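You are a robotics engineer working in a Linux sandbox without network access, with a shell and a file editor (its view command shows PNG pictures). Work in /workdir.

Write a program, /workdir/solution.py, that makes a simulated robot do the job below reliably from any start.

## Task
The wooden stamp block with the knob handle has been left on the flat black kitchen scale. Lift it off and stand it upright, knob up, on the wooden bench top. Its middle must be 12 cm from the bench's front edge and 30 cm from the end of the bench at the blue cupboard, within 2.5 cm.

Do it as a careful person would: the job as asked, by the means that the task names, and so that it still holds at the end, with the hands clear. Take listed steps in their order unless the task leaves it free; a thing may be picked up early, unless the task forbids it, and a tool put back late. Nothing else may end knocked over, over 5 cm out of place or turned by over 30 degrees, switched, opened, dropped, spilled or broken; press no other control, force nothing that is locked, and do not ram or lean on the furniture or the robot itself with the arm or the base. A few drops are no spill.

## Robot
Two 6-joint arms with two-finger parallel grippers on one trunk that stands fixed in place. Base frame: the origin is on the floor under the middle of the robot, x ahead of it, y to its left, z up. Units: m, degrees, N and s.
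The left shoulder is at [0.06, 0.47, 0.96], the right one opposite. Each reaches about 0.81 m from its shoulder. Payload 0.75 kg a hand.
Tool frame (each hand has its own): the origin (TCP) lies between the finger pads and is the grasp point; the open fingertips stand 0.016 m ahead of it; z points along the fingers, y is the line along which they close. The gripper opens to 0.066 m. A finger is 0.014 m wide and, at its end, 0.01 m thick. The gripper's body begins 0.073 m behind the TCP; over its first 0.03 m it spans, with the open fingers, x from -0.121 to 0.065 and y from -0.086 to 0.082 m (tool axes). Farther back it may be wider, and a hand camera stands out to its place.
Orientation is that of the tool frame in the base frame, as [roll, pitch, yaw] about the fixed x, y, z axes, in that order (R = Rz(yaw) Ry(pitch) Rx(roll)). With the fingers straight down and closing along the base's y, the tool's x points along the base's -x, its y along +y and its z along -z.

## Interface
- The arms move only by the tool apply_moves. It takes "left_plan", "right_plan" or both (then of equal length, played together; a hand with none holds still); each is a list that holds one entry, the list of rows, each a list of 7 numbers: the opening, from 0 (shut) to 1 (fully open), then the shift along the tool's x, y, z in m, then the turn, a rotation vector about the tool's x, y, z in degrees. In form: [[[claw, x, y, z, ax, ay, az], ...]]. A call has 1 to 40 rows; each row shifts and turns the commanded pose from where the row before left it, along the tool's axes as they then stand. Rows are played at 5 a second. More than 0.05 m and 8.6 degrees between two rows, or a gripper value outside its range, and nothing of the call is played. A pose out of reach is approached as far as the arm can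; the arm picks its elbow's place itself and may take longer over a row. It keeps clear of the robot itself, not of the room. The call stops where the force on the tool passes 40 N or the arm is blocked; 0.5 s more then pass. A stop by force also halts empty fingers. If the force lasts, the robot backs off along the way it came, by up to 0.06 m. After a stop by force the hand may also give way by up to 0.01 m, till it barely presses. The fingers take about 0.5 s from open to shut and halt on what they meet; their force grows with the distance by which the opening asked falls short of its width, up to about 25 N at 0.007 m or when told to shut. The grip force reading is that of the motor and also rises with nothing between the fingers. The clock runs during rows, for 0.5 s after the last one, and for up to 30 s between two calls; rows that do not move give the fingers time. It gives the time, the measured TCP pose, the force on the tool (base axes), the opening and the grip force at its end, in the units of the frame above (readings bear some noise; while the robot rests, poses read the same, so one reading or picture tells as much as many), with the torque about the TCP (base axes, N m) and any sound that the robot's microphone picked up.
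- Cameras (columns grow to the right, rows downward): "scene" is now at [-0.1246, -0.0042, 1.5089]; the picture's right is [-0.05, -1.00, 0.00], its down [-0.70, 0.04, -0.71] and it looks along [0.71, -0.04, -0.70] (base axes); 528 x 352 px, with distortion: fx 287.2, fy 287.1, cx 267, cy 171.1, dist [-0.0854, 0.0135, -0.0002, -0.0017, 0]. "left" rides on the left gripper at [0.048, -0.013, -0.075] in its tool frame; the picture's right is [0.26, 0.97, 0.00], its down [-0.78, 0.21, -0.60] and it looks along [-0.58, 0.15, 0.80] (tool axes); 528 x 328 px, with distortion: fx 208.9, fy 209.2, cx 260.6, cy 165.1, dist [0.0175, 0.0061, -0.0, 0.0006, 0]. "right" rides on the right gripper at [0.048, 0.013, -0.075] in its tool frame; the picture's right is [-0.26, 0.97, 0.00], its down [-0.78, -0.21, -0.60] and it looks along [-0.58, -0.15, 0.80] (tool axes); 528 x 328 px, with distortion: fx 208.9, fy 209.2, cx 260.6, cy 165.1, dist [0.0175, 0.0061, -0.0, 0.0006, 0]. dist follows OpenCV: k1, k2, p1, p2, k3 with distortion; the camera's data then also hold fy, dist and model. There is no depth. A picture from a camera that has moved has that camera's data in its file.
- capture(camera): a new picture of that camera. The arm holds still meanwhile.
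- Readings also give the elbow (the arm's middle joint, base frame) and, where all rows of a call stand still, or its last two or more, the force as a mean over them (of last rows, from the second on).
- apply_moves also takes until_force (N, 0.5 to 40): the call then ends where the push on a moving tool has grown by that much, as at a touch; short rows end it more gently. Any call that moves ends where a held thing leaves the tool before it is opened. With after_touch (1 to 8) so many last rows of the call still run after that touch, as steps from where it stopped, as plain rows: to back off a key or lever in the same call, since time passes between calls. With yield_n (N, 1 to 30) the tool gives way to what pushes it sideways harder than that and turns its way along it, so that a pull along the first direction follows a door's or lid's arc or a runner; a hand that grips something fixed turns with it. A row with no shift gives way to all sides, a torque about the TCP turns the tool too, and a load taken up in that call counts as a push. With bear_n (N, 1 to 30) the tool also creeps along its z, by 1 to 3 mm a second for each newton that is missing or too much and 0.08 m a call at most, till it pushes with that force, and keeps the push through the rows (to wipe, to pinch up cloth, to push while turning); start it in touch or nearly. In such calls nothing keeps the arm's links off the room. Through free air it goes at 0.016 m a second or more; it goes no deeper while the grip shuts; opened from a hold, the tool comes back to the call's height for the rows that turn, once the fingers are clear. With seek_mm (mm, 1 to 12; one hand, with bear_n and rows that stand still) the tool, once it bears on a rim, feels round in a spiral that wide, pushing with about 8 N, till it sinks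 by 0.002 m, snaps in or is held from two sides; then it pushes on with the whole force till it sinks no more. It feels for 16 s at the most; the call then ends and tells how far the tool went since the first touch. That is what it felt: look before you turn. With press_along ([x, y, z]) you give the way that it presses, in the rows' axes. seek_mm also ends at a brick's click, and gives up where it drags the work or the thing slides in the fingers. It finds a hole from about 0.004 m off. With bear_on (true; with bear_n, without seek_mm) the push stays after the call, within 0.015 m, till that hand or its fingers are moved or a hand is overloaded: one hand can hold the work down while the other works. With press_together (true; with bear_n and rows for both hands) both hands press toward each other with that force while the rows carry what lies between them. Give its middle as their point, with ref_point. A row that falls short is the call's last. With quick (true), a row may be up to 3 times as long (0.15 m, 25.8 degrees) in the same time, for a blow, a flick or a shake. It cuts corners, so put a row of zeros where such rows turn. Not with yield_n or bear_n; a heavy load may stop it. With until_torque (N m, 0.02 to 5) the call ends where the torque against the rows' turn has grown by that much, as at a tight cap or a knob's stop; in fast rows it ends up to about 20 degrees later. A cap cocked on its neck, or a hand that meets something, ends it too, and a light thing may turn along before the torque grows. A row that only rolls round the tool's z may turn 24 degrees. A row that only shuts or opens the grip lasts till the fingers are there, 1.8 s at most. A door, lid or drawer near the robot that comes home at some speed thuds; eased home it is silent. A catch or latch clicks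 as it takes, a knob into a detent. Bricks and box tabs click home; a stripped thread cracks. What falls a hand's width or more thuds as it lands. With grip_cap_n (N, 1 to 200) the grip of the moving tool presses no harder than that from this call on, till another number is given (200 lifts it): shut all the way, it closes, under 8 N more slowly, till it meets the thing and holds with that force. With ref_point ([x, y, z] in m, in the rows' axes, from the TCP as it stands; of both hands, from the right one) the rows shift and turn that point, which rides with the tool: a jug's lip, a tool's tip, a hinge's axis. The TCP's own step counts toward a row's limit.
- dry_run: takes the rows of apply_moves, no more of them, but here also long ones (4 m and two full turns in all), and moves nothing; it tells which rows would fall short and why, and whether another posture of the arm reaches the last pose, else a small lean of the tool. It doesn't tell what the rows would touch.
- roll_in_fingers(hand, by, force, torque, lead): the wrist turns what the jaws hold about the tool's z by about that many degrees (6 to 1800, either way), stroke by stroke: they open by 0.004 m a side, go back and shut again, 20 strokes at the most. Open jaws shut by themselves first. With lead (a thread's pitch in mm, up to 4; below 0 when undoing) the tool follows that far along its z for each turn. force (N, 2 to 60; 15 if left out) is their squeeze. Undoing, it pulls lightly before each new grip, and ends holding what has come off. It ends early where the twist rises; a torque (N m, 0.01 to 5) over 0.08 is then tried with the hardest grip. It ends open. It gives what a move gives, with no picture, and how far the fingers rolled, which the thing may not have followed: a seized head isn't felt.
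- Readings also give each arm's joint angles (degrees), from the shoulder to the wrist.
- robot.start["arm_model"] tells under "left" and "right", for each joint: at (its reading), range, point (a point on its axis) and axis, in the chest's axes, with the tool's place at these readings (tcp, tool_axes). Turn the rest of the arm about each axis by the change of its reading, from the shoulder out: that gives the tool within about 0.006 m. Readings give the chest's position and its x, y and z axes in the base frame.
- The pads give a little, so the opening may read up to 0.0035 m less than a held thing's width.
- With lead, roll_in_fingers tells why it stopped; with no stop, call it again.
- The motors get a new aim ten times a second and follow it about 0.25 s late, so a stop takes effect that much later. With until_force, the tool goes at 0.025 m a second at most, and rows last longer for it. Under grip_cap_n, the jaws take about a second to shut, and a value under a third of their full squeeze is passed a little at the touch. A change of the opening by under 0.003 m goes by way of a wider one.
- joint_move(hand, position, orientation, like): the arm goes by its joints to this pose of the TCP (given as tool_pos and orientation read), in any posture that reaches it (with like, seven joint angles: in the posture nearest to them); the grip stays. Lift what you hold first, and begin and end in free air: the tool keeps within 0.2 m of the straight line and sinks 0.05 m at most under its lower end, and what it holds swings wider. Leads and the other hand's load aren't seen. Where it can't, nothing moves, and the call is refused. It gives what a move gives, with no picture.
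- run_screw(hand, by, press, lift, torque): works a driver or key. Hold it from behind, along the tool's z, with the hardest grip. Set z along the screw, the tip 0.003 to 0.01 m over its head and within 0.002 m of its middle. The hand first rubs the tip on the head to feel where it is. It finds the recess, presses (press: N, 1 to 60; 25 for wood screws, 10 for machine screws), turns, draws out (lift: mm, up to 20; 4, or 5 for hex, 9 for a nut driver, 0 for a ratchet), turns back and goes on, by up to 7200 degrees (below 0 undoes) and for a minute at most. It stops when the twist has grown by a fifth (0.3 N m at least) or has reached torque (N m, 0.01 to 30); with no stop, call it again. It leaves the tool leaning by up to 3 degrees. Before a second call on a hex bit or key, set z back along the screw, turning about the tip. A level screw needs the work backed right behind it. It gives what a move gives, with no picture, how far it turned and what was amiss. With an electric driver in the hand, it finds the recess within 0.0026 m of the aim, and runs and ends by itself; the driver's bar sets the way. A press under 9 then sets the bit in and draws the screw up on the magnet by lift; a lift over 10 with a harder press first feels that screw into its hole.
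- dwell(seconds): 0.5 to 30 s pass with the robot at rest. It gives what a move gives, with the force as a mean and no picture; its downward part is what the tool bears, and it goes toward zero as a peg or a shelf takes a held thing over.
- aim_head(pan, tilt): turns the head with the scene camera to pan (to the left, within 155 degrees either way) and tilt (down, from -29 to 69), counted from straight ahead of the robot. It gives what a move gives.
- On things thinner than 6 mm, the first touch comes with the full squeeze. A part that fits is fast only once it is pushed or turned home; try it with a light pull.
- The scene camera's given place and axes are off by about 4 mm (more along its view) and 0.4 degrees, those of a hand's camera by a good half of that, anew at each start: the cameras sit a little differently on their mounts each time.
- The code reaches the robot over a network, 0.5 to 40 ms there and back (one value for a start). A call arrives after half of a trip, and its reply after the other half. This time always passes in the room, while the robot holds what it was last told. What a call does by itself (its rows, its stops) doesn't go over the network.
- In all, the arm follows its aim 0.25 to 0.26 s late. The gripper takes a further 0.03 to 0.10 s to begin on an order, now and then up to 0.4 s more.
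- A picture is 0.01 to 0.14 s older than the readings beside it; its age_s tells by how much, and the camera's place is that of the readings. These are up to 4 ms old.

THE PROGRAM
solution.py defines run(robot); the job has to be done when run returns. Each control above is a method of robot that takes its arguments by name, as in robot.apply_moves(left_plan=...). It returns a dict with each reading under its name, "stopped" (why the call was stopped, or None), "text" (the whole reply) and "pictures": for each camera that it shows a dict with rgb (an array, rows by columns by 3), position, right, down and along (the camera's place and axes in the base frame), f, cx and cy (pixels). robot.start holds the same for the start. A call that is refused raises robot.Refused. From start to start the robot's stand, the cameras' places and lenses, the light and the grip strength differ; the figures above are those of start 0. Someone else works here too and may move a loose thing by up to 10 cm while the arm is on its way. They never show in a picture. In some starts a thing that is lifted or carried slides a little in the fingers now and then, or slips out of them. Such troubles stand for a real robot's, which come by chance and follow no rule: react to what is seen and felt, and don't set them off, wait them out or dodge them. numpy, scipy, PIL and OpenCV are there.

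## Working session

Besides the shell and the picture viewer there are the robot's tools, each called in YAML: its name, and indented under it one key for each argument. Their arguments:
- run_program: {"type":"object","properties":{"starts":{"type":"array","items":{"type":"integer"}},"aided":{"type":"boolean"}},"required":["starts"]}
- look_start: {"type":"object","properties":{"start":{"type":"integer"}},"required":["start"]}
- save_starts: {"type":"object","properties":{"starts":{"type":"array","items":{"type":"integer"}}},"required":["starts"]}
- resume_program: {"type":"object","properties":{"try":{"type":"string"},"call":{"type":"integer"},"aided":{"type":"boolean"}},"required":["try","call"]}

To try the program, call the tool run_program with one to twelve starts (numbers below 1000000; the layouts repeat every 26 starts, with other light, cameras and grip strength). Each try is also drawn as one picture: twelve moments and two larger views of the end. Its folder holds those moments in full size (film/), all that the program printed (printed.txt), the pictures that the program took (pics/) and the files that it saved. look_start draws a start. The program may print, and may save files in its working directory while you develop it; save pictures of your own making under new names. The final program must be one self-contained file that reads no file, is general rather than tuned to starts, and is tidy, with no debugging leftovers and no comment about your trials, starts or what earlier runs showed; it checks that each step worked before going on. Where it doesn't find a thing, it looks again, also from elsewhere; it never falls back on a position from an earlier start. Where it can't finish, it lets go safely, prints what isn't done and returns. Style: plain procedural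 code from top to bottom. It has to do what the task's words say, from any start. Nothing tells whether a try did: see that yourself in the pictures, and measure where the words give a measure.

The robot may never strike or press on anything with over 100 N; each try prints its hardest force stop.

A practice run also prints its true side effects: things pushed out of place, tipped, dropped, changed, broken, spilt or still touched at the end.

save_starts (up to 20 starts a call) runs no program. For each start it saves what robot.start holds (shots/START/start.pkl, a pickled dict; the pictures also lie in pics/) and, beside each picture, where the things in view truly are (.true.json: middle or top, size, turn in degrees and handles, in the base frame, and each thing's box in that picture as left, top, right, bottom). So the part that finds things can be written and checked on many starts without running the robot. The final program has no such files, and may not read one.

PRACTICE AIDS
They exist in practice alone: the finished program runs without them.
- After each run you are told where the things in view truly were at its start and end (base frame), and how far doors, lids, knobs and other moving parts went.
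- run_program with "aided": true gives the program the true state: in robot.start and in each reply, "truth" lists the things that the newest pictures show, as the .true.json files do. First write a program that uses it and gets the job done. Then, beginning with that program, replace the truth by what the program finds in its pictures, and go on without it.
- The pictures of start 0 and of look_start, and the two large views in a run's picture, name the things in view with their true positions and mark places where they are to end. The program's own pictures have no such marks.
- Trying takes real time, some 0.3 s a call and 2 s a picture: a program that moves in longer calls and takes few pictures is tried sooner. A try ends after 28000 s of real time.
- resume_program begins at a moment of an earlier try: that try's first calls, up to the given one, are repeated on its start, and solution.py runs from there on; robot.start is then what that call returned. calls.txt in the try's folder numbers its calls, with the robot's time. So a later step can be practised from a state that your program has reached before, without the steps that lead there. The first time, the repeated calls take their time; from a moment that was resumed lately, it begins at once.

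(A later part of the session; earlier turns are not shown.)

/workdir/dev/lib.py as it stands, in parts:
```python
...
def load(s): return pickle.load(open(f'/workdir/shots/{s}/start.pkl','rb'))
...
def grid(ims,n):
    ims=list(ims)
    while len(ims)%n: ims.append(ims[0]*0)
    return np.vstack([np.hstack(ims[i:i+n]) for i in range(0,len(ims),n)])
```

View /workdir/dev/top.png

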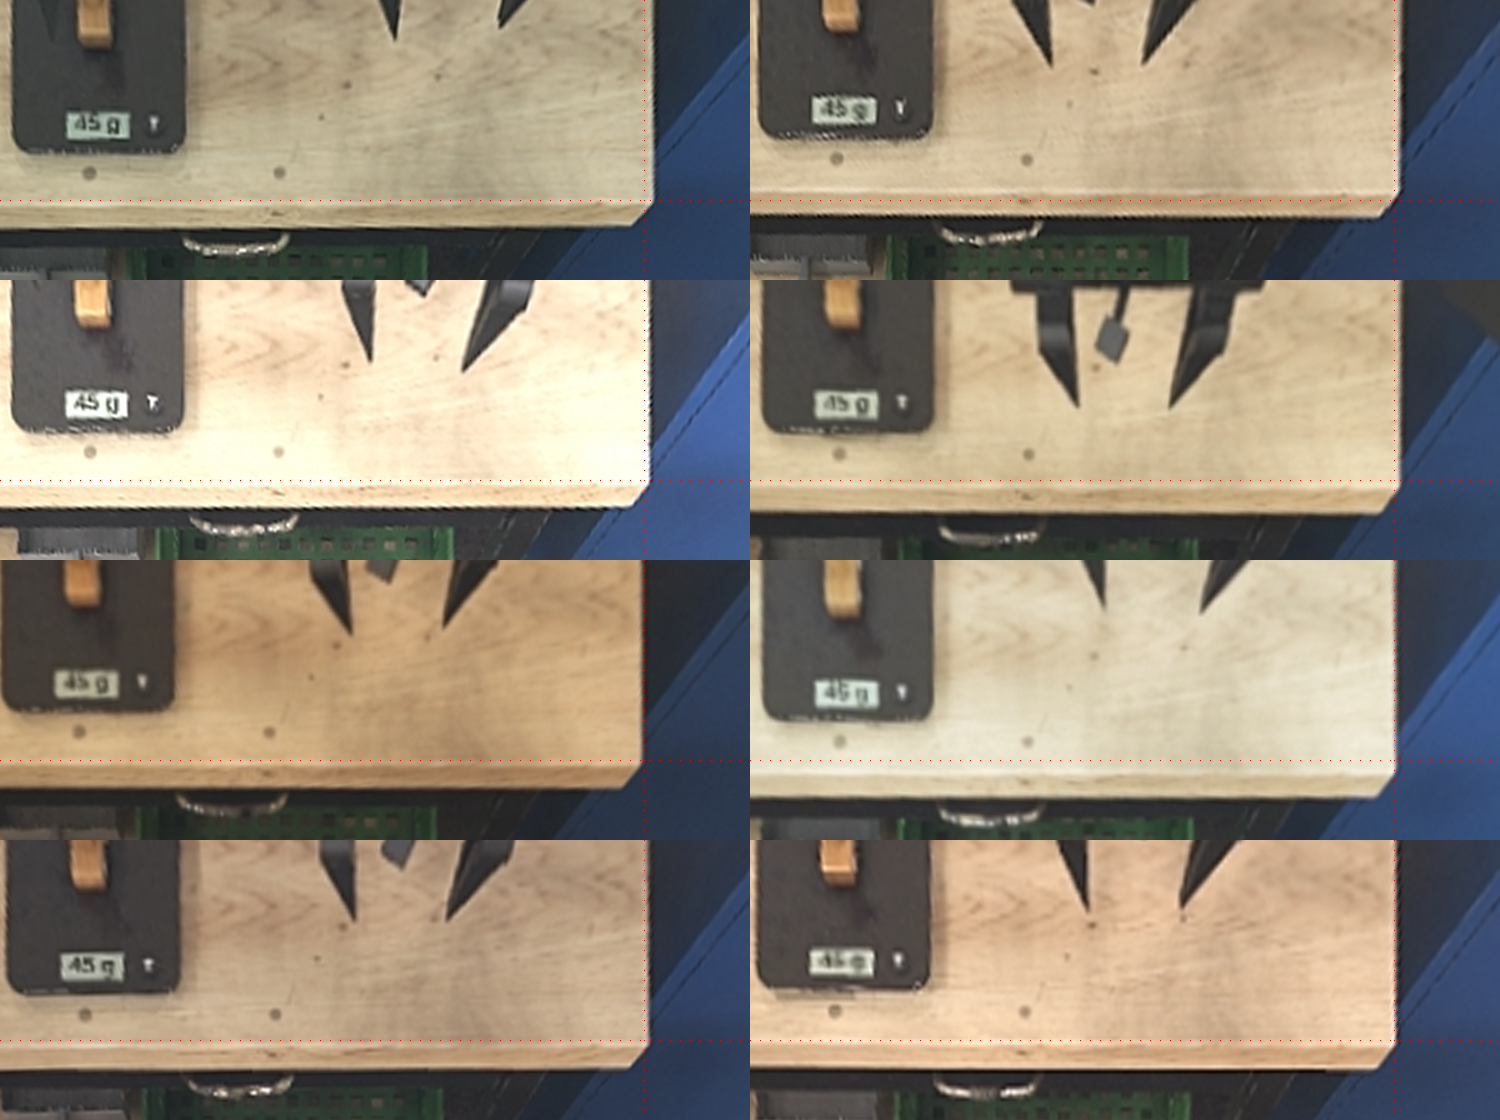

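```bash
cd /workdir; cat > solution.py <<'E'
import numpy as np, pickle
from scipy.spatial.transform import Rotation as Ro
np.set_printoptions(precision=4,suppress=True,linewidth=200)

def pose(r,h): return np.array(r[h+'_tool_pos']), Ro.from_euler('xyz',r[h+'_orientation'],degrees=True).as_matrix()
def lean(yaw,tilt): return (Ro.from_euler('z',yaw,degrees=True)*Ro.from_euler('y',180-tilt,degrees=True)).as_matrix()
def rows(p0,R0,p1,R1,claw,step=0.03,ang=7):
    rv=Ro.from_matrix(R0.T@R1).as_rotvec()
    n=max(1,int(np.ceil(max(np.linalg.norm(p1-p0)/step,np.degrees(np.linalg.norm(rv))/ang))))
    out=[];R=R0
    for i in range(n):
        out.append([claw,*(R.T@(p1-p0)/n),*np.degrees(rv/n)]); R=R@Ro.from_rotvec(rv/n).as_matrix()
    return [[float(v) for v in o] for o in out]
def run(robot):
    r=robot.start
    T={t['name']:t for t in r['truth']} if isinstance(r['truth'],list) else r['truth']
    print(T.keys())
    k=np.array(T['rubber stamp']['handles'][0]); b=T['packing bench top']['top']
    goal=np.array([b[0]-.619+.418,b[1]-.45,k[2]-.018])
    cmd={h:pose(r,h) for h in ('left','right')}
    def go(h,p,R,claw,**kw):
        st=kw.pop('step',0.03)
        r=robot.apply_moves(**{h+'_plan':[rows(*cmd[h],p,R,claw,st)]},**kw); cmd[h]=(p,R)
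        q,Q=pose(r,h)
        print(h,'t',r['clock'],'want',p,'err',q-p,'rot',np.degrees(Ro.from_matrix(Q@R.T).as_rotvec()),'F',r[h+'_contact_force'],'w',r[h+'_gripper_width'],r[h+'_grasp_force'],r['stopped'],list(r.get('pictures',{})),r[h+'_joint angles'])
        for t in r.get('truth',[]):
            if t['name']=='rubber stamp': print('    stamp',t['centre'],t['handles'],t['yaw'],t['tilt'])
        return r
    r=go('right',np.array([0.22,-0.40,1.12]),lean(0,0),1)
    print(r['text'])
    r=robot.aim_head(pan=0,tilt=48); print(r.keys(), list(r.get('pictures',{})))
    r=robot.capture(camera='scene'); print(r.keys(), r['text'])
    sh=np.array([.06,.47])
    az=lambda p: np.degrees(np.arctan2(p[1]-sh[1],p[0]-sh[0]))
    R=lean(az(k),40)
    go('left',k-0.13*R[:,2]+[0,0,0.03],R,1)
    robot.capture(camera='left');robot.capture(camera='scene')
    go('left',k-0.09*R[:,2],R,1)
    robot.capture(camera='left');robot.capture(camera='scene')
    go('left',k-0.05*R[:,2],R,1)
    robot.capture(camera='left')
    r=go('left',k-0.05*R[:,2],R,1)
    e=pose(r,'left')[0]-(k-0.05*R[:,2])
    go('left',k-0.05*R[:,2]-e,R,1)
    go('left',k-e,R,1,step=.01)
    robot.capture(camera='left');robot.capture(camera='scene')
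    go('left',k-e,R,0)
    robot.capture(camera='left');robot.capture(camera='scene')
    go('left',k-e+[0,0,.025],R,0,step=.01)
    robot.capture(camera='left');robot.capture(camera='scene')
    R=lean(az(goal),40)
    go('left',goal-e+[0,0,.04],R,0,step=.02)
    robot.capture(camera='left');robot.capture(camera='scene')
    for i in range(9):
        go('left',goal-e+[0,0,.03-.005*i],R,0,step=.01)
    robot.capture(camera='left');robot.capture(camera='scene')
    go('left',cmd['left'][0],R,1)
    go('left',cmd['left'][0]-0.1*R[:,2],R,1,step=.02)
    robot.capture(camera='left');robot.capture(camera='scene')
    go('left',np.array([.3,.3,1.12]),lean(-35,20),1)
    robot.capture(camera='scene')
E
```

```text
(no output)
```

run_program:
  starts: [0]
  aided: true

```text
start 0: the program ran to its end; ended at 30 s after 42 calls; force stops 0; side effects: none; picture: runs/004_start0/film.png
truly, at the start (base frame, m): rubber stamp middle [0.462, 0.15, 0.957], turned 0.0 degrees; packing bench top top [0.619, 0.35, 0.9], turned -90.0 degrees; kitchen scale tare button middle [0.358, 0.095, 0.919], slid to -0.0 (shut 0.0, open 0.002); kitchen scale middle [0.444, 0.15, 0.909], turned -90.0 degrees; lot card middle [0.384, 0.38, 0.901], turned -90.0 degrees; large sizing ring middle [0.66, 0.086, 0.949], turned 0.0 degrees; right packing bench drawer middle [0.492, 0.021, 0.778], slid to 0.0 (shut 0.0, open 0.415); lot card middle [0.394, 0.53, 0.901], turned -86.0 degrees; marker pen middle [0.674, 0.25, 0.909], turned -82.0 degrees; small onion middle [0.657, -0.144, 0.938], turned 0.0 degrees; ink pad middle [0.584, 0.49, 0.908], turned 0.0 degrees; onion middle [0.666, -0.074, 0.941], turned 0.0 degrees
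truly, at the end (base frame, m): rubber stamp middle [0.427, -0.099, 0.939], turned -19.0 degrees; packing bench top top [0.619, 0.35, 0.9], turned -90.0 degrees; lot card middle [0.384, 0.38, 0.901], turned -90.0 degrees; kitchen scale tare button middle [0.358, 0.095, 0.919], slid to -0.0 (shut 0.0, open 0.002); kitchen scale middle [0.444, 0.15, 0.909], turned -90.0 degrees; lot card middle [0.394, 0.53, 0.901], turned -86.0 degrees; ink pad middle [0.584, 0.49, 0.908], turned 0.0 degrees; marker pen middle [0.674, 0.25, 0.909], turned -82.0 degrees; large sizing ring middle [0.66, 0.086, 0.949], turned 0.0 degrees
truly, parts that move: kitchen scale tare button slides from 0 (shut) to 2 (open) mm: -0 at the start, -0 to -0 on the way, -0 at the end; right packing bench drawer slides from 0 (shut) to 415 (open) mm: 0 at the start, 0 to 0 on the way, 0 at the end
0.098, 0.993]] -20.0 1
left t 19.4 want [ 0.4208 -0.1032  0.9797] err [0.0016 0.0009 0.0041] rot [ 0.0409 -0.0648  0.3326] F [1.7, -2.0, 5.0] w 0.0293 24.4 None [] [57.7, 43.3, 0.0, 46.9, -0.2, 49.9, 0.2]
    stamp [0.427, -0.098, 0.964] [[0.427, -0.098, 0.986]] -19.0 1
left t 20.1 want [ 0.4208 -0.1032  0.9747] err [0.0017 0.0006 0.0046] rot [-0.0437 -0.1181  0.3326] F [3.5, -6.9, 7.7] w 0.0293 24.5 None [] [57.7, 43.3, 0.0, 47.7, -0.2, 48.9, 0.2]
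    stamp [0.427, -0.099, 0.96] [[0.427, -0.098, 0.982]] -19.0 1
left t 20.9 want [ 0.4208 -0.1032  0.9697] err [0.0019 0.0004 0.0062] rot [-0.1283 -0.1715  0.3327] F [3.8, -4.5, 5.9] w 0.0293 24.9 None [] [57.7, 43.3, 0.0, 48.3, -0.2, 48.2, 0.2]
    stamp [0.427, -0.099, 0.956] [[0.427, -0.098, 0.978]] -19.0 1
left t 21.6 want [ 0.4208 -0.1032  0.9647] err [0.0018 0.0004 0.0067] rot [-0.2129 -0.2248  0.3328] F [2.7, -5.9, 6.8] w 0.0293 24.5 None [] [57.7, 43.4, 0.0, 49.2, -0.2, 47.2, 0.2]
    stamp [0.427, -0.099, 0.952] [[0.427, -0.099, 0.974]] -19.0 1
left t 22.3 want [ 0.4208 -0.1032  0.9597] err [0.0015 0.0007 0.0056] rot [-0.0437 -0.1181  0.3326] F [3.5, -6.1, 5.6] w 0.0293 24.4 None [] [57.7, 43.4, 0.0, 50.1, -0.2, 46.3, 0.2]
    stamp [0.427, -0.099, 0.946] [[0.427, -0.098, 0.968]] -19.0 1
left t 23.0 want [ 0.4208 -0.1032  0.9547] err [0.0017 0.0007 0.0059] rot [-0.1283 -0.1715  0.3327] F [3.3, -4.9, 6.4] w 0.0293 24.4 None [] [57.7, 43.5, 0.0, 51.0, -0.2, 45.4, 0.2]
    stamp [0.427, -0.098, 0.941] [[0.427, -0.098, 0.963]] -19.0 1
left t 23.8 want [ 0.4208 -0.1032  0.9497] err [0.002  0.0002 0.0089] rot [-0.382  -0.3315  0.3329] F [4.5, -7.8, 9.0] w 0.0293 24.4 None [] [57.7, 43.5, 0.0, 51.5, -0.2, 44.5, 0.3]
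    stamp [0.427, -0.099, 0.939] [[0.427, -0.099, 0.961]] -19.0 0
left t 25.6 want [ 0.4208 -0.1032  0.9497] err [0.0019 0.0001 0.0089] rot [-0.4666 -0.3848  0.333 ] F [1.7, -3.2, 1.0] w 0.0659 0.1 None [] [57.7, 43.5, 0.0, 51.6, -0.3, 44.4, 0.3]
    stamp [0.427, -0.099, 0.939] [[0.427, -0.099, 0.961]] -19.0 0
left t 27.1 want [ 0.3866 -0.0488  1.0263] err [ 0.0027 -0.0041 -0.0171] rot [ 1.2253  0.4925 -0.0415] F [13.0, -20.9, 0.5] w 0.0659 0.0 None [] [57.8, 28.3, 0.0, 67.6, -0.2, 45.4, -0.2]
    stamp [0.427, -0.099, 0.939] [[0.427, -0.099, 0.961]] -19.0 0
left t 30.3 want [0.3  0.3  1.12] err [ 0.0026 -0.0032 -0.0008] rot [ 0.0183  0.3536 -0.1679] F [9.8, -8.1, 7.1] w 0.0659 0.0 None [] [35.5, -23.6, 0.0, 104.3, 0.1, 79.6, 0.3]
    stamp [0.427, -0.099, 0.939] [[0.427, -0.099, 0.961]] -19.0 0
```

```bash
cd /workdir/runs/004_start0; ls . pics film; head -c 7000 printed.txt; echo; head -20 calls.txt | cut -c1-200
```

```text
.:
calls.txt
film
film.png
pics
printed.txt
solution.py

film:
00_0s.png
01_4s.png
02_6s.png
03_7s.png
04_11s.png
05_12s.png
06_17s.png
07_22s.png
08_24s.png
09_27s.png
10_30s.png
11_30s.png

pics:
000_left.json
000_left.png
000_right.json
000_right.png
000_scene.json
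000_scene.png
003_scene.json
003_scene.png
005_left.json
005_left.png
006_scene.json
006_scene.png
008_left.json
008_left.png
009_scene.json
009_scene.png
011_left.json
011_left.png
015_left.json
015_left.png
016_scene.json
016_scene.png
018_left.json
018_left.png
019_scene.json
019_scene.png
021_left.json
021_left.png
022_scene.json
022_scene.png
024_left.json
024_left.png
025_scene.json
025_scene.png
036_left.json
036_left.png
037_scene.json
037_scene.png
040_left.json
040_left.png
041_scene.json
041_scene.png
043_scene.json
043_scene.png
dict_keys(['rubber stamp', 'packing bench top', 'kitchen scale tare button', 'kitchen scale', 'lot card', 'large sizing ring', 'right packing bench drawer', 'marker pen', 'small onion', 'ink pad', 'onion'])
right t 2.5 want [ 0.22 -0.4   1.12] err [ 0.0021  0.0014 -0.0015] rot [0.4999 0.1004 0.0996] F [8.0, 5.0, 6.5] w 0.066 0.0 None [] [23.2, -33.1, 0.0, 108.7, 0.5, 104.3, 23.3]
    stamp [0.462, 0.15, 0.957] [[0.462, 0.15, 0.979]] 0.0 0
clock: 2.5
left_tool_pos: [0.3082, 0.1757, 1.0778]
left_orientation: [179.6, -0.4, 179.9]
left_contact_force: [-3.3, 2.4, -3.2]
left_ft_torque: [-0.06, -0.18, 0.01]
left_gripper_width: 0.0661
left_grasp_force: 0.0
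left_joint angles: [49.9, 5.5, 0.0, 79.8, 0.1, 95.4, 49.8]
left_elbow: [0.1162, 0.4043, 1.2532]
right_tool_pos: [0.2221, -0.3986, 1.1185]
right_orientation: [179.5, -0.1, -179.9]
right_contact_force: [8.0, 5.0, 6.5]
right_ft_torque: [0.09, -0.39, -0.02]
right_gripper_width: 0.066
right_grasp_force: 0.0
right_joint angles: [23.2, -33.1, 0.0, 108.7, 0.5, 104.3, 23.3]
right_elbow: [-0.045, -0.513, 1.2438]
right joints allow a turn about the tool's z of: [150.0, -190.0]
chest position: [-0.0002, -0.0002, 0.96]
chest axes: [[1.0, 0.0, 0.0], [0.0, 1.0, 0.0], [0.0, 0.0, 1.0]]
head pan, tilt: [-2.9, 44.5]
dict_keys(['stopped', 'text', 'clock', 'left_tool_pos', 'left_orientation', 'left_contact_force', 'left_ft_torque', 'left_gripper_width', 'left_grasp_force', 'left_joint angles', 'left_elbow', 'right_tool_pos', 'right_orientation', 'right_contact_force', 'right_ft_torque', 'right_gripper_width', 'right_grasp_force', 'right_joint angles', 'right_elbow', 'chest position', 'chest axes', 'head pan, tilt', 'truth', 'pictures']) []
dict_keys(['stopped', 'text', 'taken', 'truth', 'pictures']) taken
left t 5.8 want [0.3966 0.202  1.1086] err [ 0.0011 -0.0021 -0.0064] rot [0.8691 0.9699 0.1839] F [12.2, -11.4, 6.5] w 0.0661 0.0 None [] [38.8, -9.8, 0.0, 101.3, -0.5, 49.8, 0.6]
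    stamp [0.462, 0.15, 0.957] [[0.462, 0.15, 0.979]] 0.0 0
left t 7.0 want [0.4167 0.186  1.0479] err [-0.0015  0.0021  0.0081] rot [-0.4344 -0.5489  0.3205] F [1.2, -0.5, 7.6] w 0.0661 0.1 None [] [38.6, -5.8, 0.0, 106.7, -0.5, 38.5, 0.6]
    stamp [0.462, 0.15, 0.957] [[0.462, 0.15, 0.979]] 0.0 0
left t 8.0 want [0.4369 0.17   1.0173] err [-0.0032  0.0036  0.0013] rot [0.248  0.3139 0.4205] F [-11.1, 8.5, -2.6] w 0.0661 0.0 None [] [38.5, 0.6, 0.0, 106.3, -0.5, 33.6, 0.6]
    stamp [0.462, 0.15, 0.957] [[0.462, 0.15, 0.979]] 0.0 0
left t 8.7 want [0.4369 0.17   1.0173] err [-0.0028  0.0032  0.0013] rot [0.186  0.2354 0.4205] F [-11.3, 8.1, -2.5] w 0.0661 0.2 None [] [38.5, 0.6, 0.0, 106.2, -0.5, 33.5, 0.6]
    stamp [0.462, 0.15, 0.957] [[0.462, 0.15, 0.979]] 0.0 0
left t 9.4 want [0.4396 0.1668 1.016 ] err [-0.003   0.0032  0.0008] rot [0.1864 0.2351 0.2205] F [-10.7, 10.3, -2.3] w 0.0661 0.1 None [] [38.7, 1.5, 0.0, 105.5, -0.5, 33.3, 0.7]
    stamp [0.462, 0.15, 0.957] [[0.462, 0.15, 0.979]] 0.0 0
left t 11.2 want [0.4648 0.1468 0.9777] err [-0.003   0.0032  0.0008] rot [0.3087 0.2657 0.2845] F [-11.5, 10.6, -1.1] w 0.0661 0.1 None [] [38.6, 9.6, 0.0, 102.6, -0.6, 28.3, 0.8]
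    stamp [0.462, 0.15, 0.957] [[0.462, 0.15, 0.979]] 0.0 0
left t 12.4 want [0.4648 0.1468 0.9777] err [-0.0027  0.0027  0.001 ] rot [0.1864 0.2351 0.2205] F [-9.5, 8.6, -0.2] w 0.0293 24.8 None [] [38.7, 9.7, 0.0, 102.5, -0.6, 28.2, 0.8]
    stamp [0.465, 0.154, 0.957] [[0.465, 0.154, 0.979]] 0.0 0
left t 13.6 want [0.4648 0.1468 1.0027] err [-0.0018  0.0015 -0.014 ] rot [0.9941 1.2537 0.2205] F [-3.9, 1.9, -8.1] w 0.0293 24.2 None [] [38.7, 9.6, 0.0, 99.9, -0.4, 32.1, 0.6]
    stamp [0.466, 0.153, 0.967] [[0.466, 0.153, 0.989]] 0.0 1
left t 16.9 want [ 0.4208 -0.1032  0.9997] err [ 0.001   0.0025 -0.0005] rot [ 0.1255 -0.0114  0.3325] F [-17.8, 28.0, -6.6] w 0.0293 24.3 None [] [57.7, 42.9, 0.0, 44.4, -0.2, 52.8, 0.1]
    stamp [0.426, -0.097, 0.98] [[0.426, -0.096, 1.002]] -20.0 0
left t 17.9 want [ 0.4208 -0.1032  0.9897] err [0.0017 0.0009 0.0047] rot [-0.0437 -0.1181  0.3326] F [4.5, -5.6, 6.4] w 0.0293 24.1 None [] [57.7, 43.2, 0.0, 44.9, -0.2, 51.7, 0.1]
    stamp [0.427, -0.098, 0.975] [[0.427, -0.098, 0.997]] -20.0 1
left t 18.7 want [ 0.4208 -0.1032  0.9847] err [0.0019 0.0005 0.0063] rot [-0.1283 -0.1715  0.3327] F [3.5, -6.1, 6.6] w 0.0293 24.9 None [] [57.7, 43.3, 0.0, 45.6, -0.2, 50.9, 0.2]
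    stamp [0.427, -0.099, 0.971] [[0.427, -0.098, 0.993]] -20.0 1
left t 19.4 want [ 0.4208 -0.1032  0.9797] err [0.0016 0.0009 0.0041] rot [ 0.0409 -0.0648  0.3326] F [1.7, -2.0, 5.0] w 0.0293 24.4 None [] [57.7, 43.3, 0.0, 46.9, -0.2, 49.9, 0.2]
    stamp [0.427, -0.098, 0.964] [[0.427, -0.098, 0.986]] -19.0 1
left t 20.1 want [ 0.4208 -0.1032  0.9747] err [0.0017 0.0006 0.0046] rot [-0.0437 -0.1181  0.3326] F [3.5, -6.9, 7.7] w 0.0293 24.5 None [] [57.7, 43.3, 0.0, 47.7, -0.2, 48.9, 0.2]
    stamp [0.427, -0.099, 0.96] [[0.427, -0.098, 0.982]] -19.0 1
left t 20.9 want [ 0.4208 -0.1032  0.9697] err [0.0019 0.0004 0.0062] rot [-0.1283 -0.1715  0.3327] F [3.8, -4.5, 5.9] w 0.0293 24.9 None [] [57.7, 43.3, 0.0, 48.3, -0.2, 48.2, 0.2]
    stamp [0.427, -0.099, 0.956] [[0.427, -0.098, 0.978]] -19.0 1
left t 21.6 want [ 0.4208 -0.1032  0.9647] err [0.0018 0.0004 0.0067] rot [-0.2129 -0.2248  0.3328] F [2.7, -5.9, 6.8] w 0.0293 24.5 None [] [57.7, 43.4, 0.0, 49.2, -0.2, 47.2, 0.2]
    stamp [0.427, -0.099, 0.952] [[0.427, -0.099, 0.974]] -19.0 1
left t 22.3 want [ 0.4208 -0.1032  0.9597] err [0.0015 0.0007 0.0056] rot [-0.0437 -0.1181  0.3326] F [3.5, -6.1, 5.6] w 0.0293 24.4 None [] [57.7, 43.4, 0.0, 50.1, -0.2, 46.3, 0.2]
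    stamp [0.427, -0.099, 0.946] [[0.427, -0.098, 0.968]] -19.0 1
left t 23.0 want [ 0.4208 -0.1032  0.9547] err [0.0017 0.0007 0.0059] rot [-0.1283 -0.1715  0.3327] F [3.3, -4.9, 6.4] w 0.0293 24.4 None [] [57.7, 43.5, 0.0, 51.0, -0.2, 45.4, 0.2]
    stamp [0.427, -0.098, 0.941] [[0.427, -0.098, 0.963]] -19.0 1
left t 23.8 want [ 0.4208 -0.1032  0.9497] err [0.002  0.0002 0.0089] rot [-0.382  -0.3315  0.3329] F [4.5, -7.8, 9.0] w 0.0293 24.4 None [] [57.7, 43.5, 0.0, 51.5, -0.2, 44.5, 0.3]
    stamp [0.427, -0.099, 0.939] [[0.427, -0.099, 0.961]] -19.0 0
left t 25.6 want [ 0.4208 -0.1032  0.9497] err [0.0019 0.0001 0.0089] rot [-0.4666 -0.3848  0.333 ] F [1.7, -3.2, 1.0] w 0.0659 0.1 None [] [57.7, 43.5, 0.0, 51.6, -0.3, 44.4, 0.3]
    stamp [0.427, -0.099, 0.939] [[0.427, -0.099, 0.961]] -19.0 0
left t 27.1 want [ 0.3866 -0.0488  1.0263] err [ 0.0027 -0.0041 -0.0171] rot [ 1.2253  0.4925 -0.0415] F [13.0, -20.9, 0.5] w 0.0659 0.0 None [] [57.8, 28.3, 0.0, 67.6, -0.2, 45.4, -0.2]
    stamp [0.427, -0.099, 0.939] [[0.427, -0.099, 0.961]] -19.0 0
left t 30.3 want [0.3  0.3  1.12] err [ 0.0026 -0.0032 -0.0008] rot [ 0.0183  0.3536 -0.1679] F [9.8, -8.1, 7.1] w 0.0659 0.0 None [] [35.5, -23.6, 0.0, 104.3, 0.1, 79.6, 0.3]
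    stamp [0.427, -0.099, 0.939] [[0.427, -0.099, 0.961]] -19.0 0

1 2.5 s apply_moves
2 3.6 s aim_head
3 3.6 s capture
4 5.8 s apply_moves
5 5.8 s capture
6 5.8 s capture
7 7.0 s apply_moves
8 7.0 s capture
9 7.0 s capture
10 8.0 s apply_moves
11 8.0 s capture
12 8.7 s apply_moves
13 9.4 s apply_moves
14 11.2 s apply_moves
15 11.2 s capture
16 11.2 s capture
17 12.4 s apply_moves
18 12.4 s capture
19 12.4 s capture
20 13.6 s apply_moves
```

View /workdir/runs/004_start0/film.png

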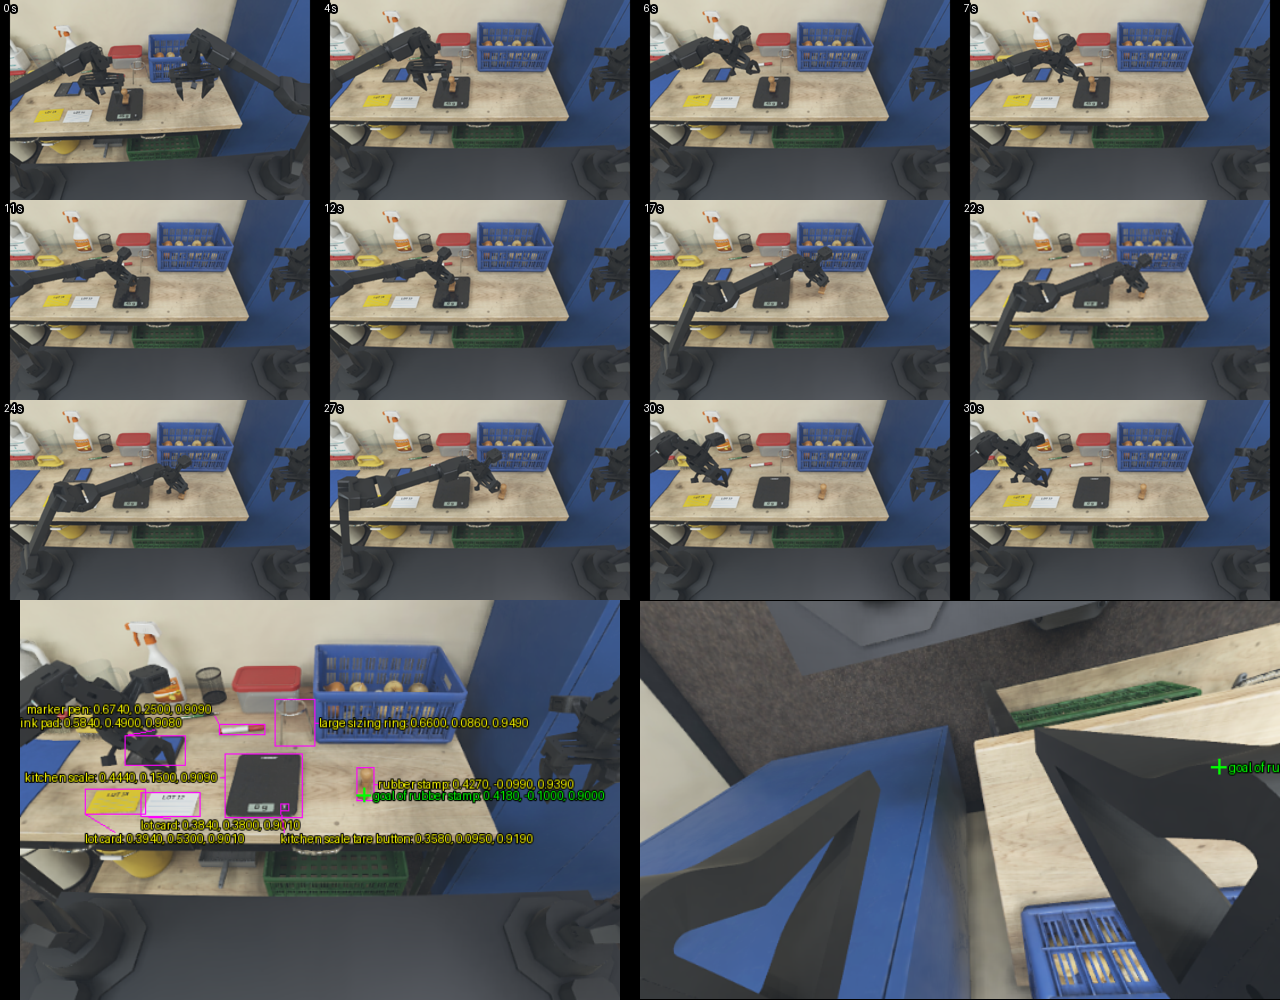

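```bash
cd /workdir/dev; cat > m5.py <<'E'
from lib import *
import glob
fs=sorted(glob.glob('../runs/004_start0/pics/*_left.png'))[1:]
ims=[]
for f in fs:
    im=cv2.imread(f); cv2.putText(im,f[-12:-4],(5,320),0,0.6,(0,255,255),2); ims.append(im)
cv2.imwrite('v.png',grid(ims,3))
fs=sorted(glob.glob('../runs/004_start0/pics/*_scene.png'))[2:]
ims=[]
for f in fs:
    im=cv2.imread(f)[70:210,150:350]; im=cv2.resize(im,None,fx=2.5,fy=2.5,interpolation=cv2.INTER_CUBIC); cv2.putText(im,f[-13:-4],(5,340),0,0.6,(0,255,255),2); ims.append(im)
cv2.imwrite('v2.png',grid(ims,3))
# cupboard front-left vertical edge: scene (start 3 and 5) and right hand cameras
ims=[load(s)['pictures']['right']['rgb'][:,:,::-1] for s in (0,3,1)]+[load(s)['pictures']['scene']['rgb'][:328,:,::-1] for s in (0,3,1)]
cv2.imwrite('v3.png',grid(ims,3))
E
python3 m5.py; ls ../runs/004_start0/film/
```

```text
00_0s.png
01_4s.png
02_6s.png
03_7s.png
04_11s.png
05_12s.png
06_17s.png
07_22s.png
08_24s.png
09_27s.png
10_30s.png
11_30s.png
```

View /workdir/dev/v.png

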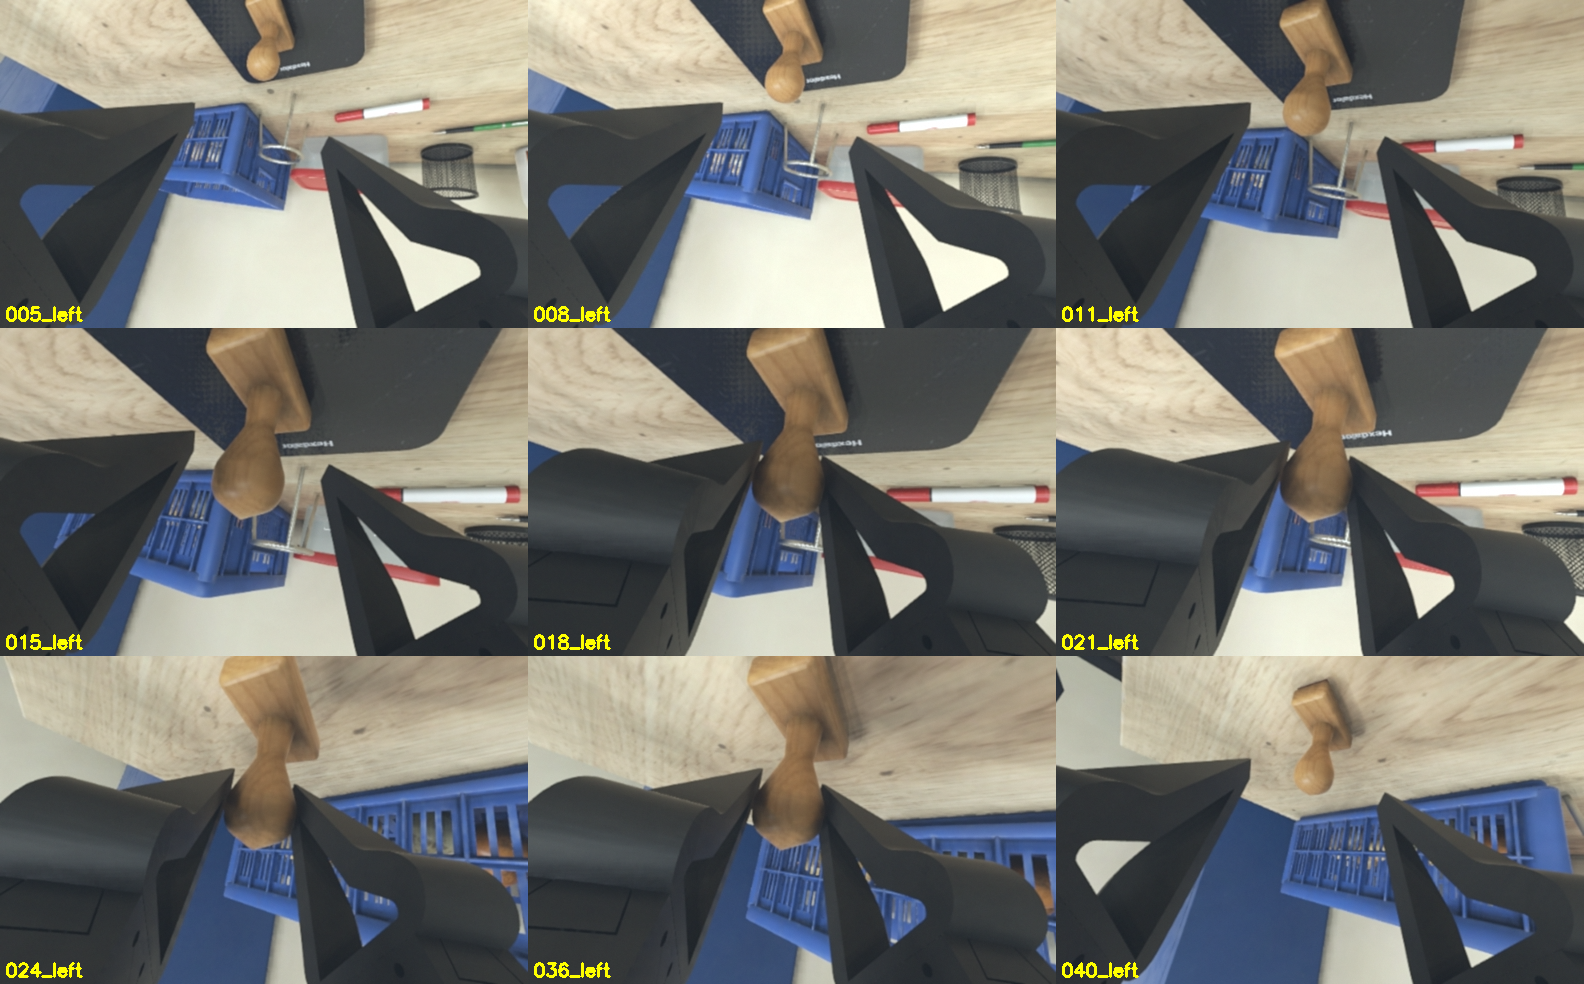

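View /workdir/dev/v2.png

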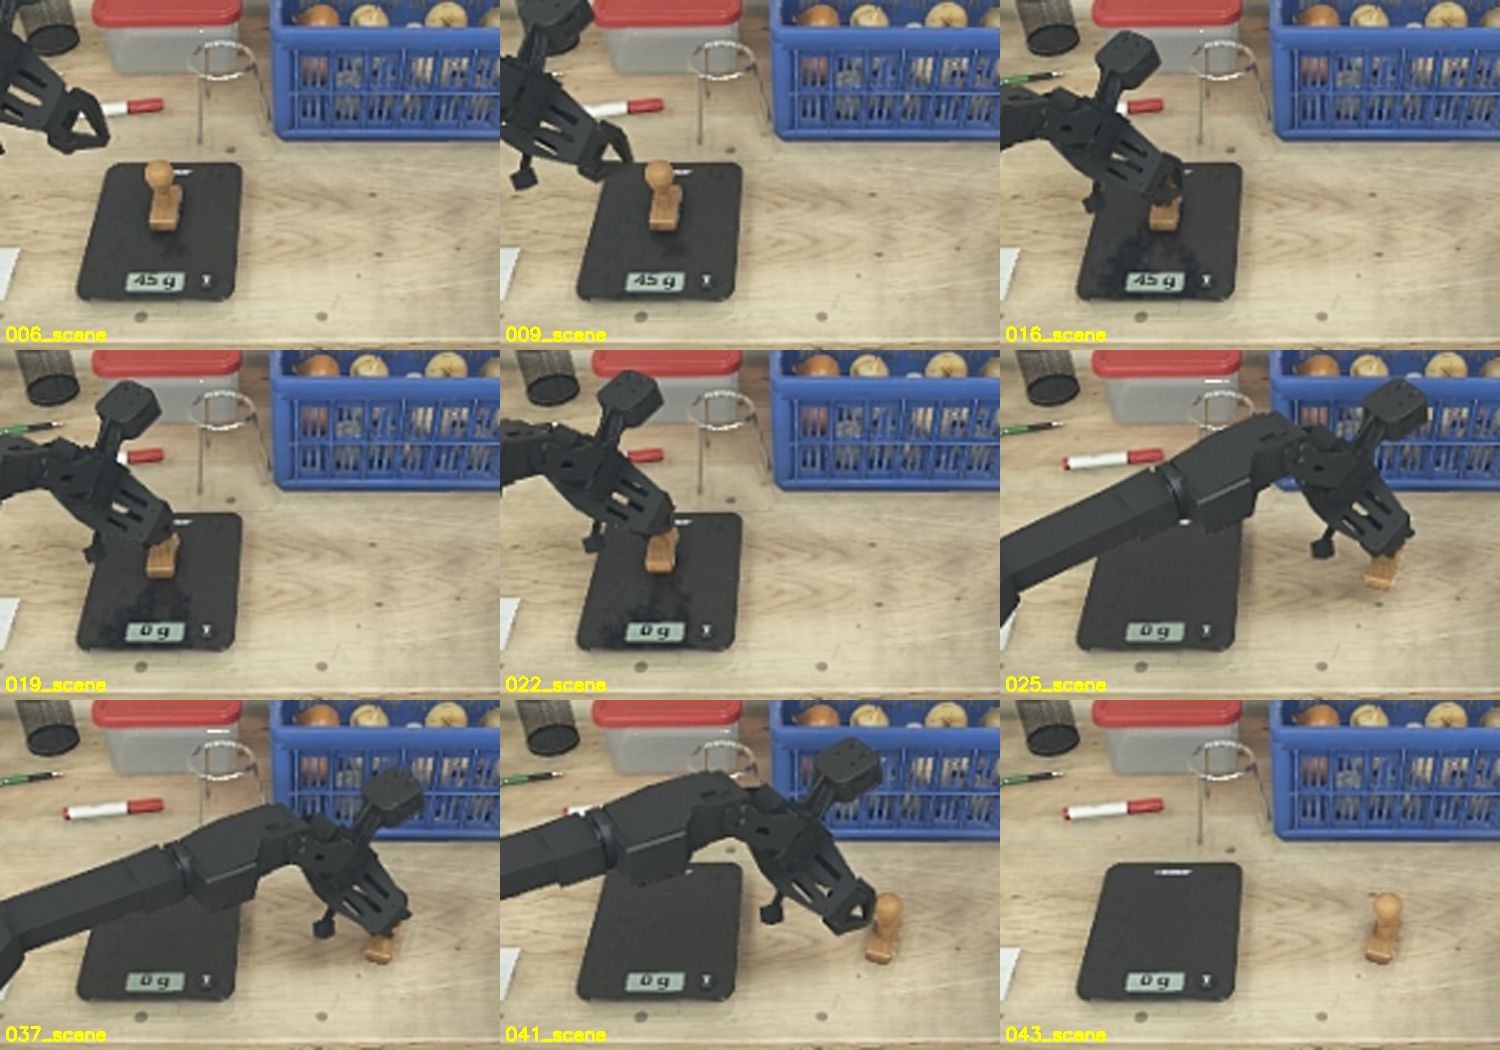

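```bash
cd /workdir; cat > solution.py <<'E'
import numpy as np, pickle
from scipy.spatial.transform import Rotation as Ro
np.set_printoptions(precision=4,suppress=True,linewidth=200)

def pose(r,h): return np.array(r[h+'_tool_pos']), Ro.from_euler('xyz',r[h+'_orientation'],degrees=True).as_matrix()
def lean(yaw,tilt): return (Ro.from_euler('z',yaw,degrees=True)*Ro.from_euler('y',180-tilt,degrees=True)).as_matrix()
def rows(p0,R0,p1,R1,claw,step=0.03,ang=7):
    rv=Ro.from_matrix(R0.T@R1).as_rotvec()
    n=max(1,int(np.ceil(max(np.linalg.norm(p1-p0)/step,np.degrees(np.linalg.norm(rv))/ang))))
    out=[];R=R0
    for i in range(n):
        out.append([claw,*(R.T@(p1-p0)/n),*np.degrees(rv/n)]); R=R@Ro.from_rotvec(rv/n).as_matrix()
    return [[float(v) for v in o] for o in out]
def run(robot):
    r=robot.start
    T={t['name']:t for t in r['truth']}
    log=[]
    b=T['packing bench top']['top']
    goal=np.array([b[0]-.619+.418,b[1]-.45,.961])
    cmd={h:pose(r,h) for h in ('left','right')}
    last={}
    def upd(r):
        for t in r.get('truth',[]): T[t['name']]=t
    def knob(): return np.array(T['rubber stamp']['handles'][0])
    def cap(tag,c):
        r=robot.capture(camera=c); upd(r)
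        log.append(dict(tag=tag,cam=c,pic=r['pictures'][c],stamp=T['rubber stamp'],truth=r['truth'],read={k:v for k,v in last['r'].items() if k not in('pictures','truth')}))
        pickle.dump(log,open('log.pkl','wb'))
    def go(tag,h,p,R,claw,**kw):
        st=kw.pop('step',0.03)
        r=robot.apply_moves(**{h+'_plan':[rows(*cmd[h],p,R,claw,st)]},**kw); cmd[h]=(p,R)
        q,Q=pose(r,h); upd(r); last['r']=r; t=T['rubber stamp']
        print(tag,r['clock'],'at',q,'err',q-p,'F',r[h+'_contact_force'],'w',r[h+'_gripper_width'],r[h+'_grasp_force'],r['stopped'],'| knob',t['handles'][0],'rel',(knob()-q).round(3),t['yaw'],t['tilt'],[l for l in r['text'].split('\n') if 'sound' in l or 'heard' in l])
        return r
    go('parkR','right',np.array([0.22,-0.40,1.12]),lean(0,0),1)
    go('parkL','left',np.array([0.30,0.42,1.12]),lean(-12,20),1)
    robot.aim_head(pan=0,tilt=48)
    cap('survey','scene')
    sh=np.array([.06,.47])
    az=lambda p: np.degrees(np.arctan2(p[1]-sh[1],p[0]-sh[0]))
    k=knob(); R=lean(az(k),40)
    go('far','left',k-0.11*R[:,2],R,1); cap('far','left')
    k=knob(); R=lean(az(k),40)
    r=go('near','left',k-0.06*R[:,2],R,1); cap('near','left')
    e=pose(r,'left')[0]-cmd['left'][0]
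    k=knob()
    r=go('at','left',k-e,R,1,step=.01); cap('at','left')
    go('shut','left',k-e,R,0)
    go('lift','left',k-e+[0,0,.03],R,0,step=.01); cap('lifted','left')
    k0=k-e+[0,0,.02]; g=goal+[0,0,.035]
    for a in (.25,.5,.75,1):
        p=k0+(g-k0)*a
        r=go('carry','left',p,lean(az(p),40),0,step=.02)
    cap('over','left')
    R=cmd['left'][1]
    go('low','left',goal+[0,0,.012],R,0,step=.01)
    r=go('touch','left',goal+[0,0,-.02],R,0,step=.002,until_force=4)
    print(r['text'][-600:] if r['stopped'] else '')
    cap('down','left')
    cmd['left']=pose(r,'left')
    go('open','left',cmd['left'][0],R,1)
    go('back','left',cmd['left'][0]-0.07*R[:,2],R,1,step=.02); cap('back','left')
    go('parkL','left',np.array([0.30,0.42,1.12]),lean(-12,20),1)
    cap('end','scene')
E
```

```text
(no output)
```

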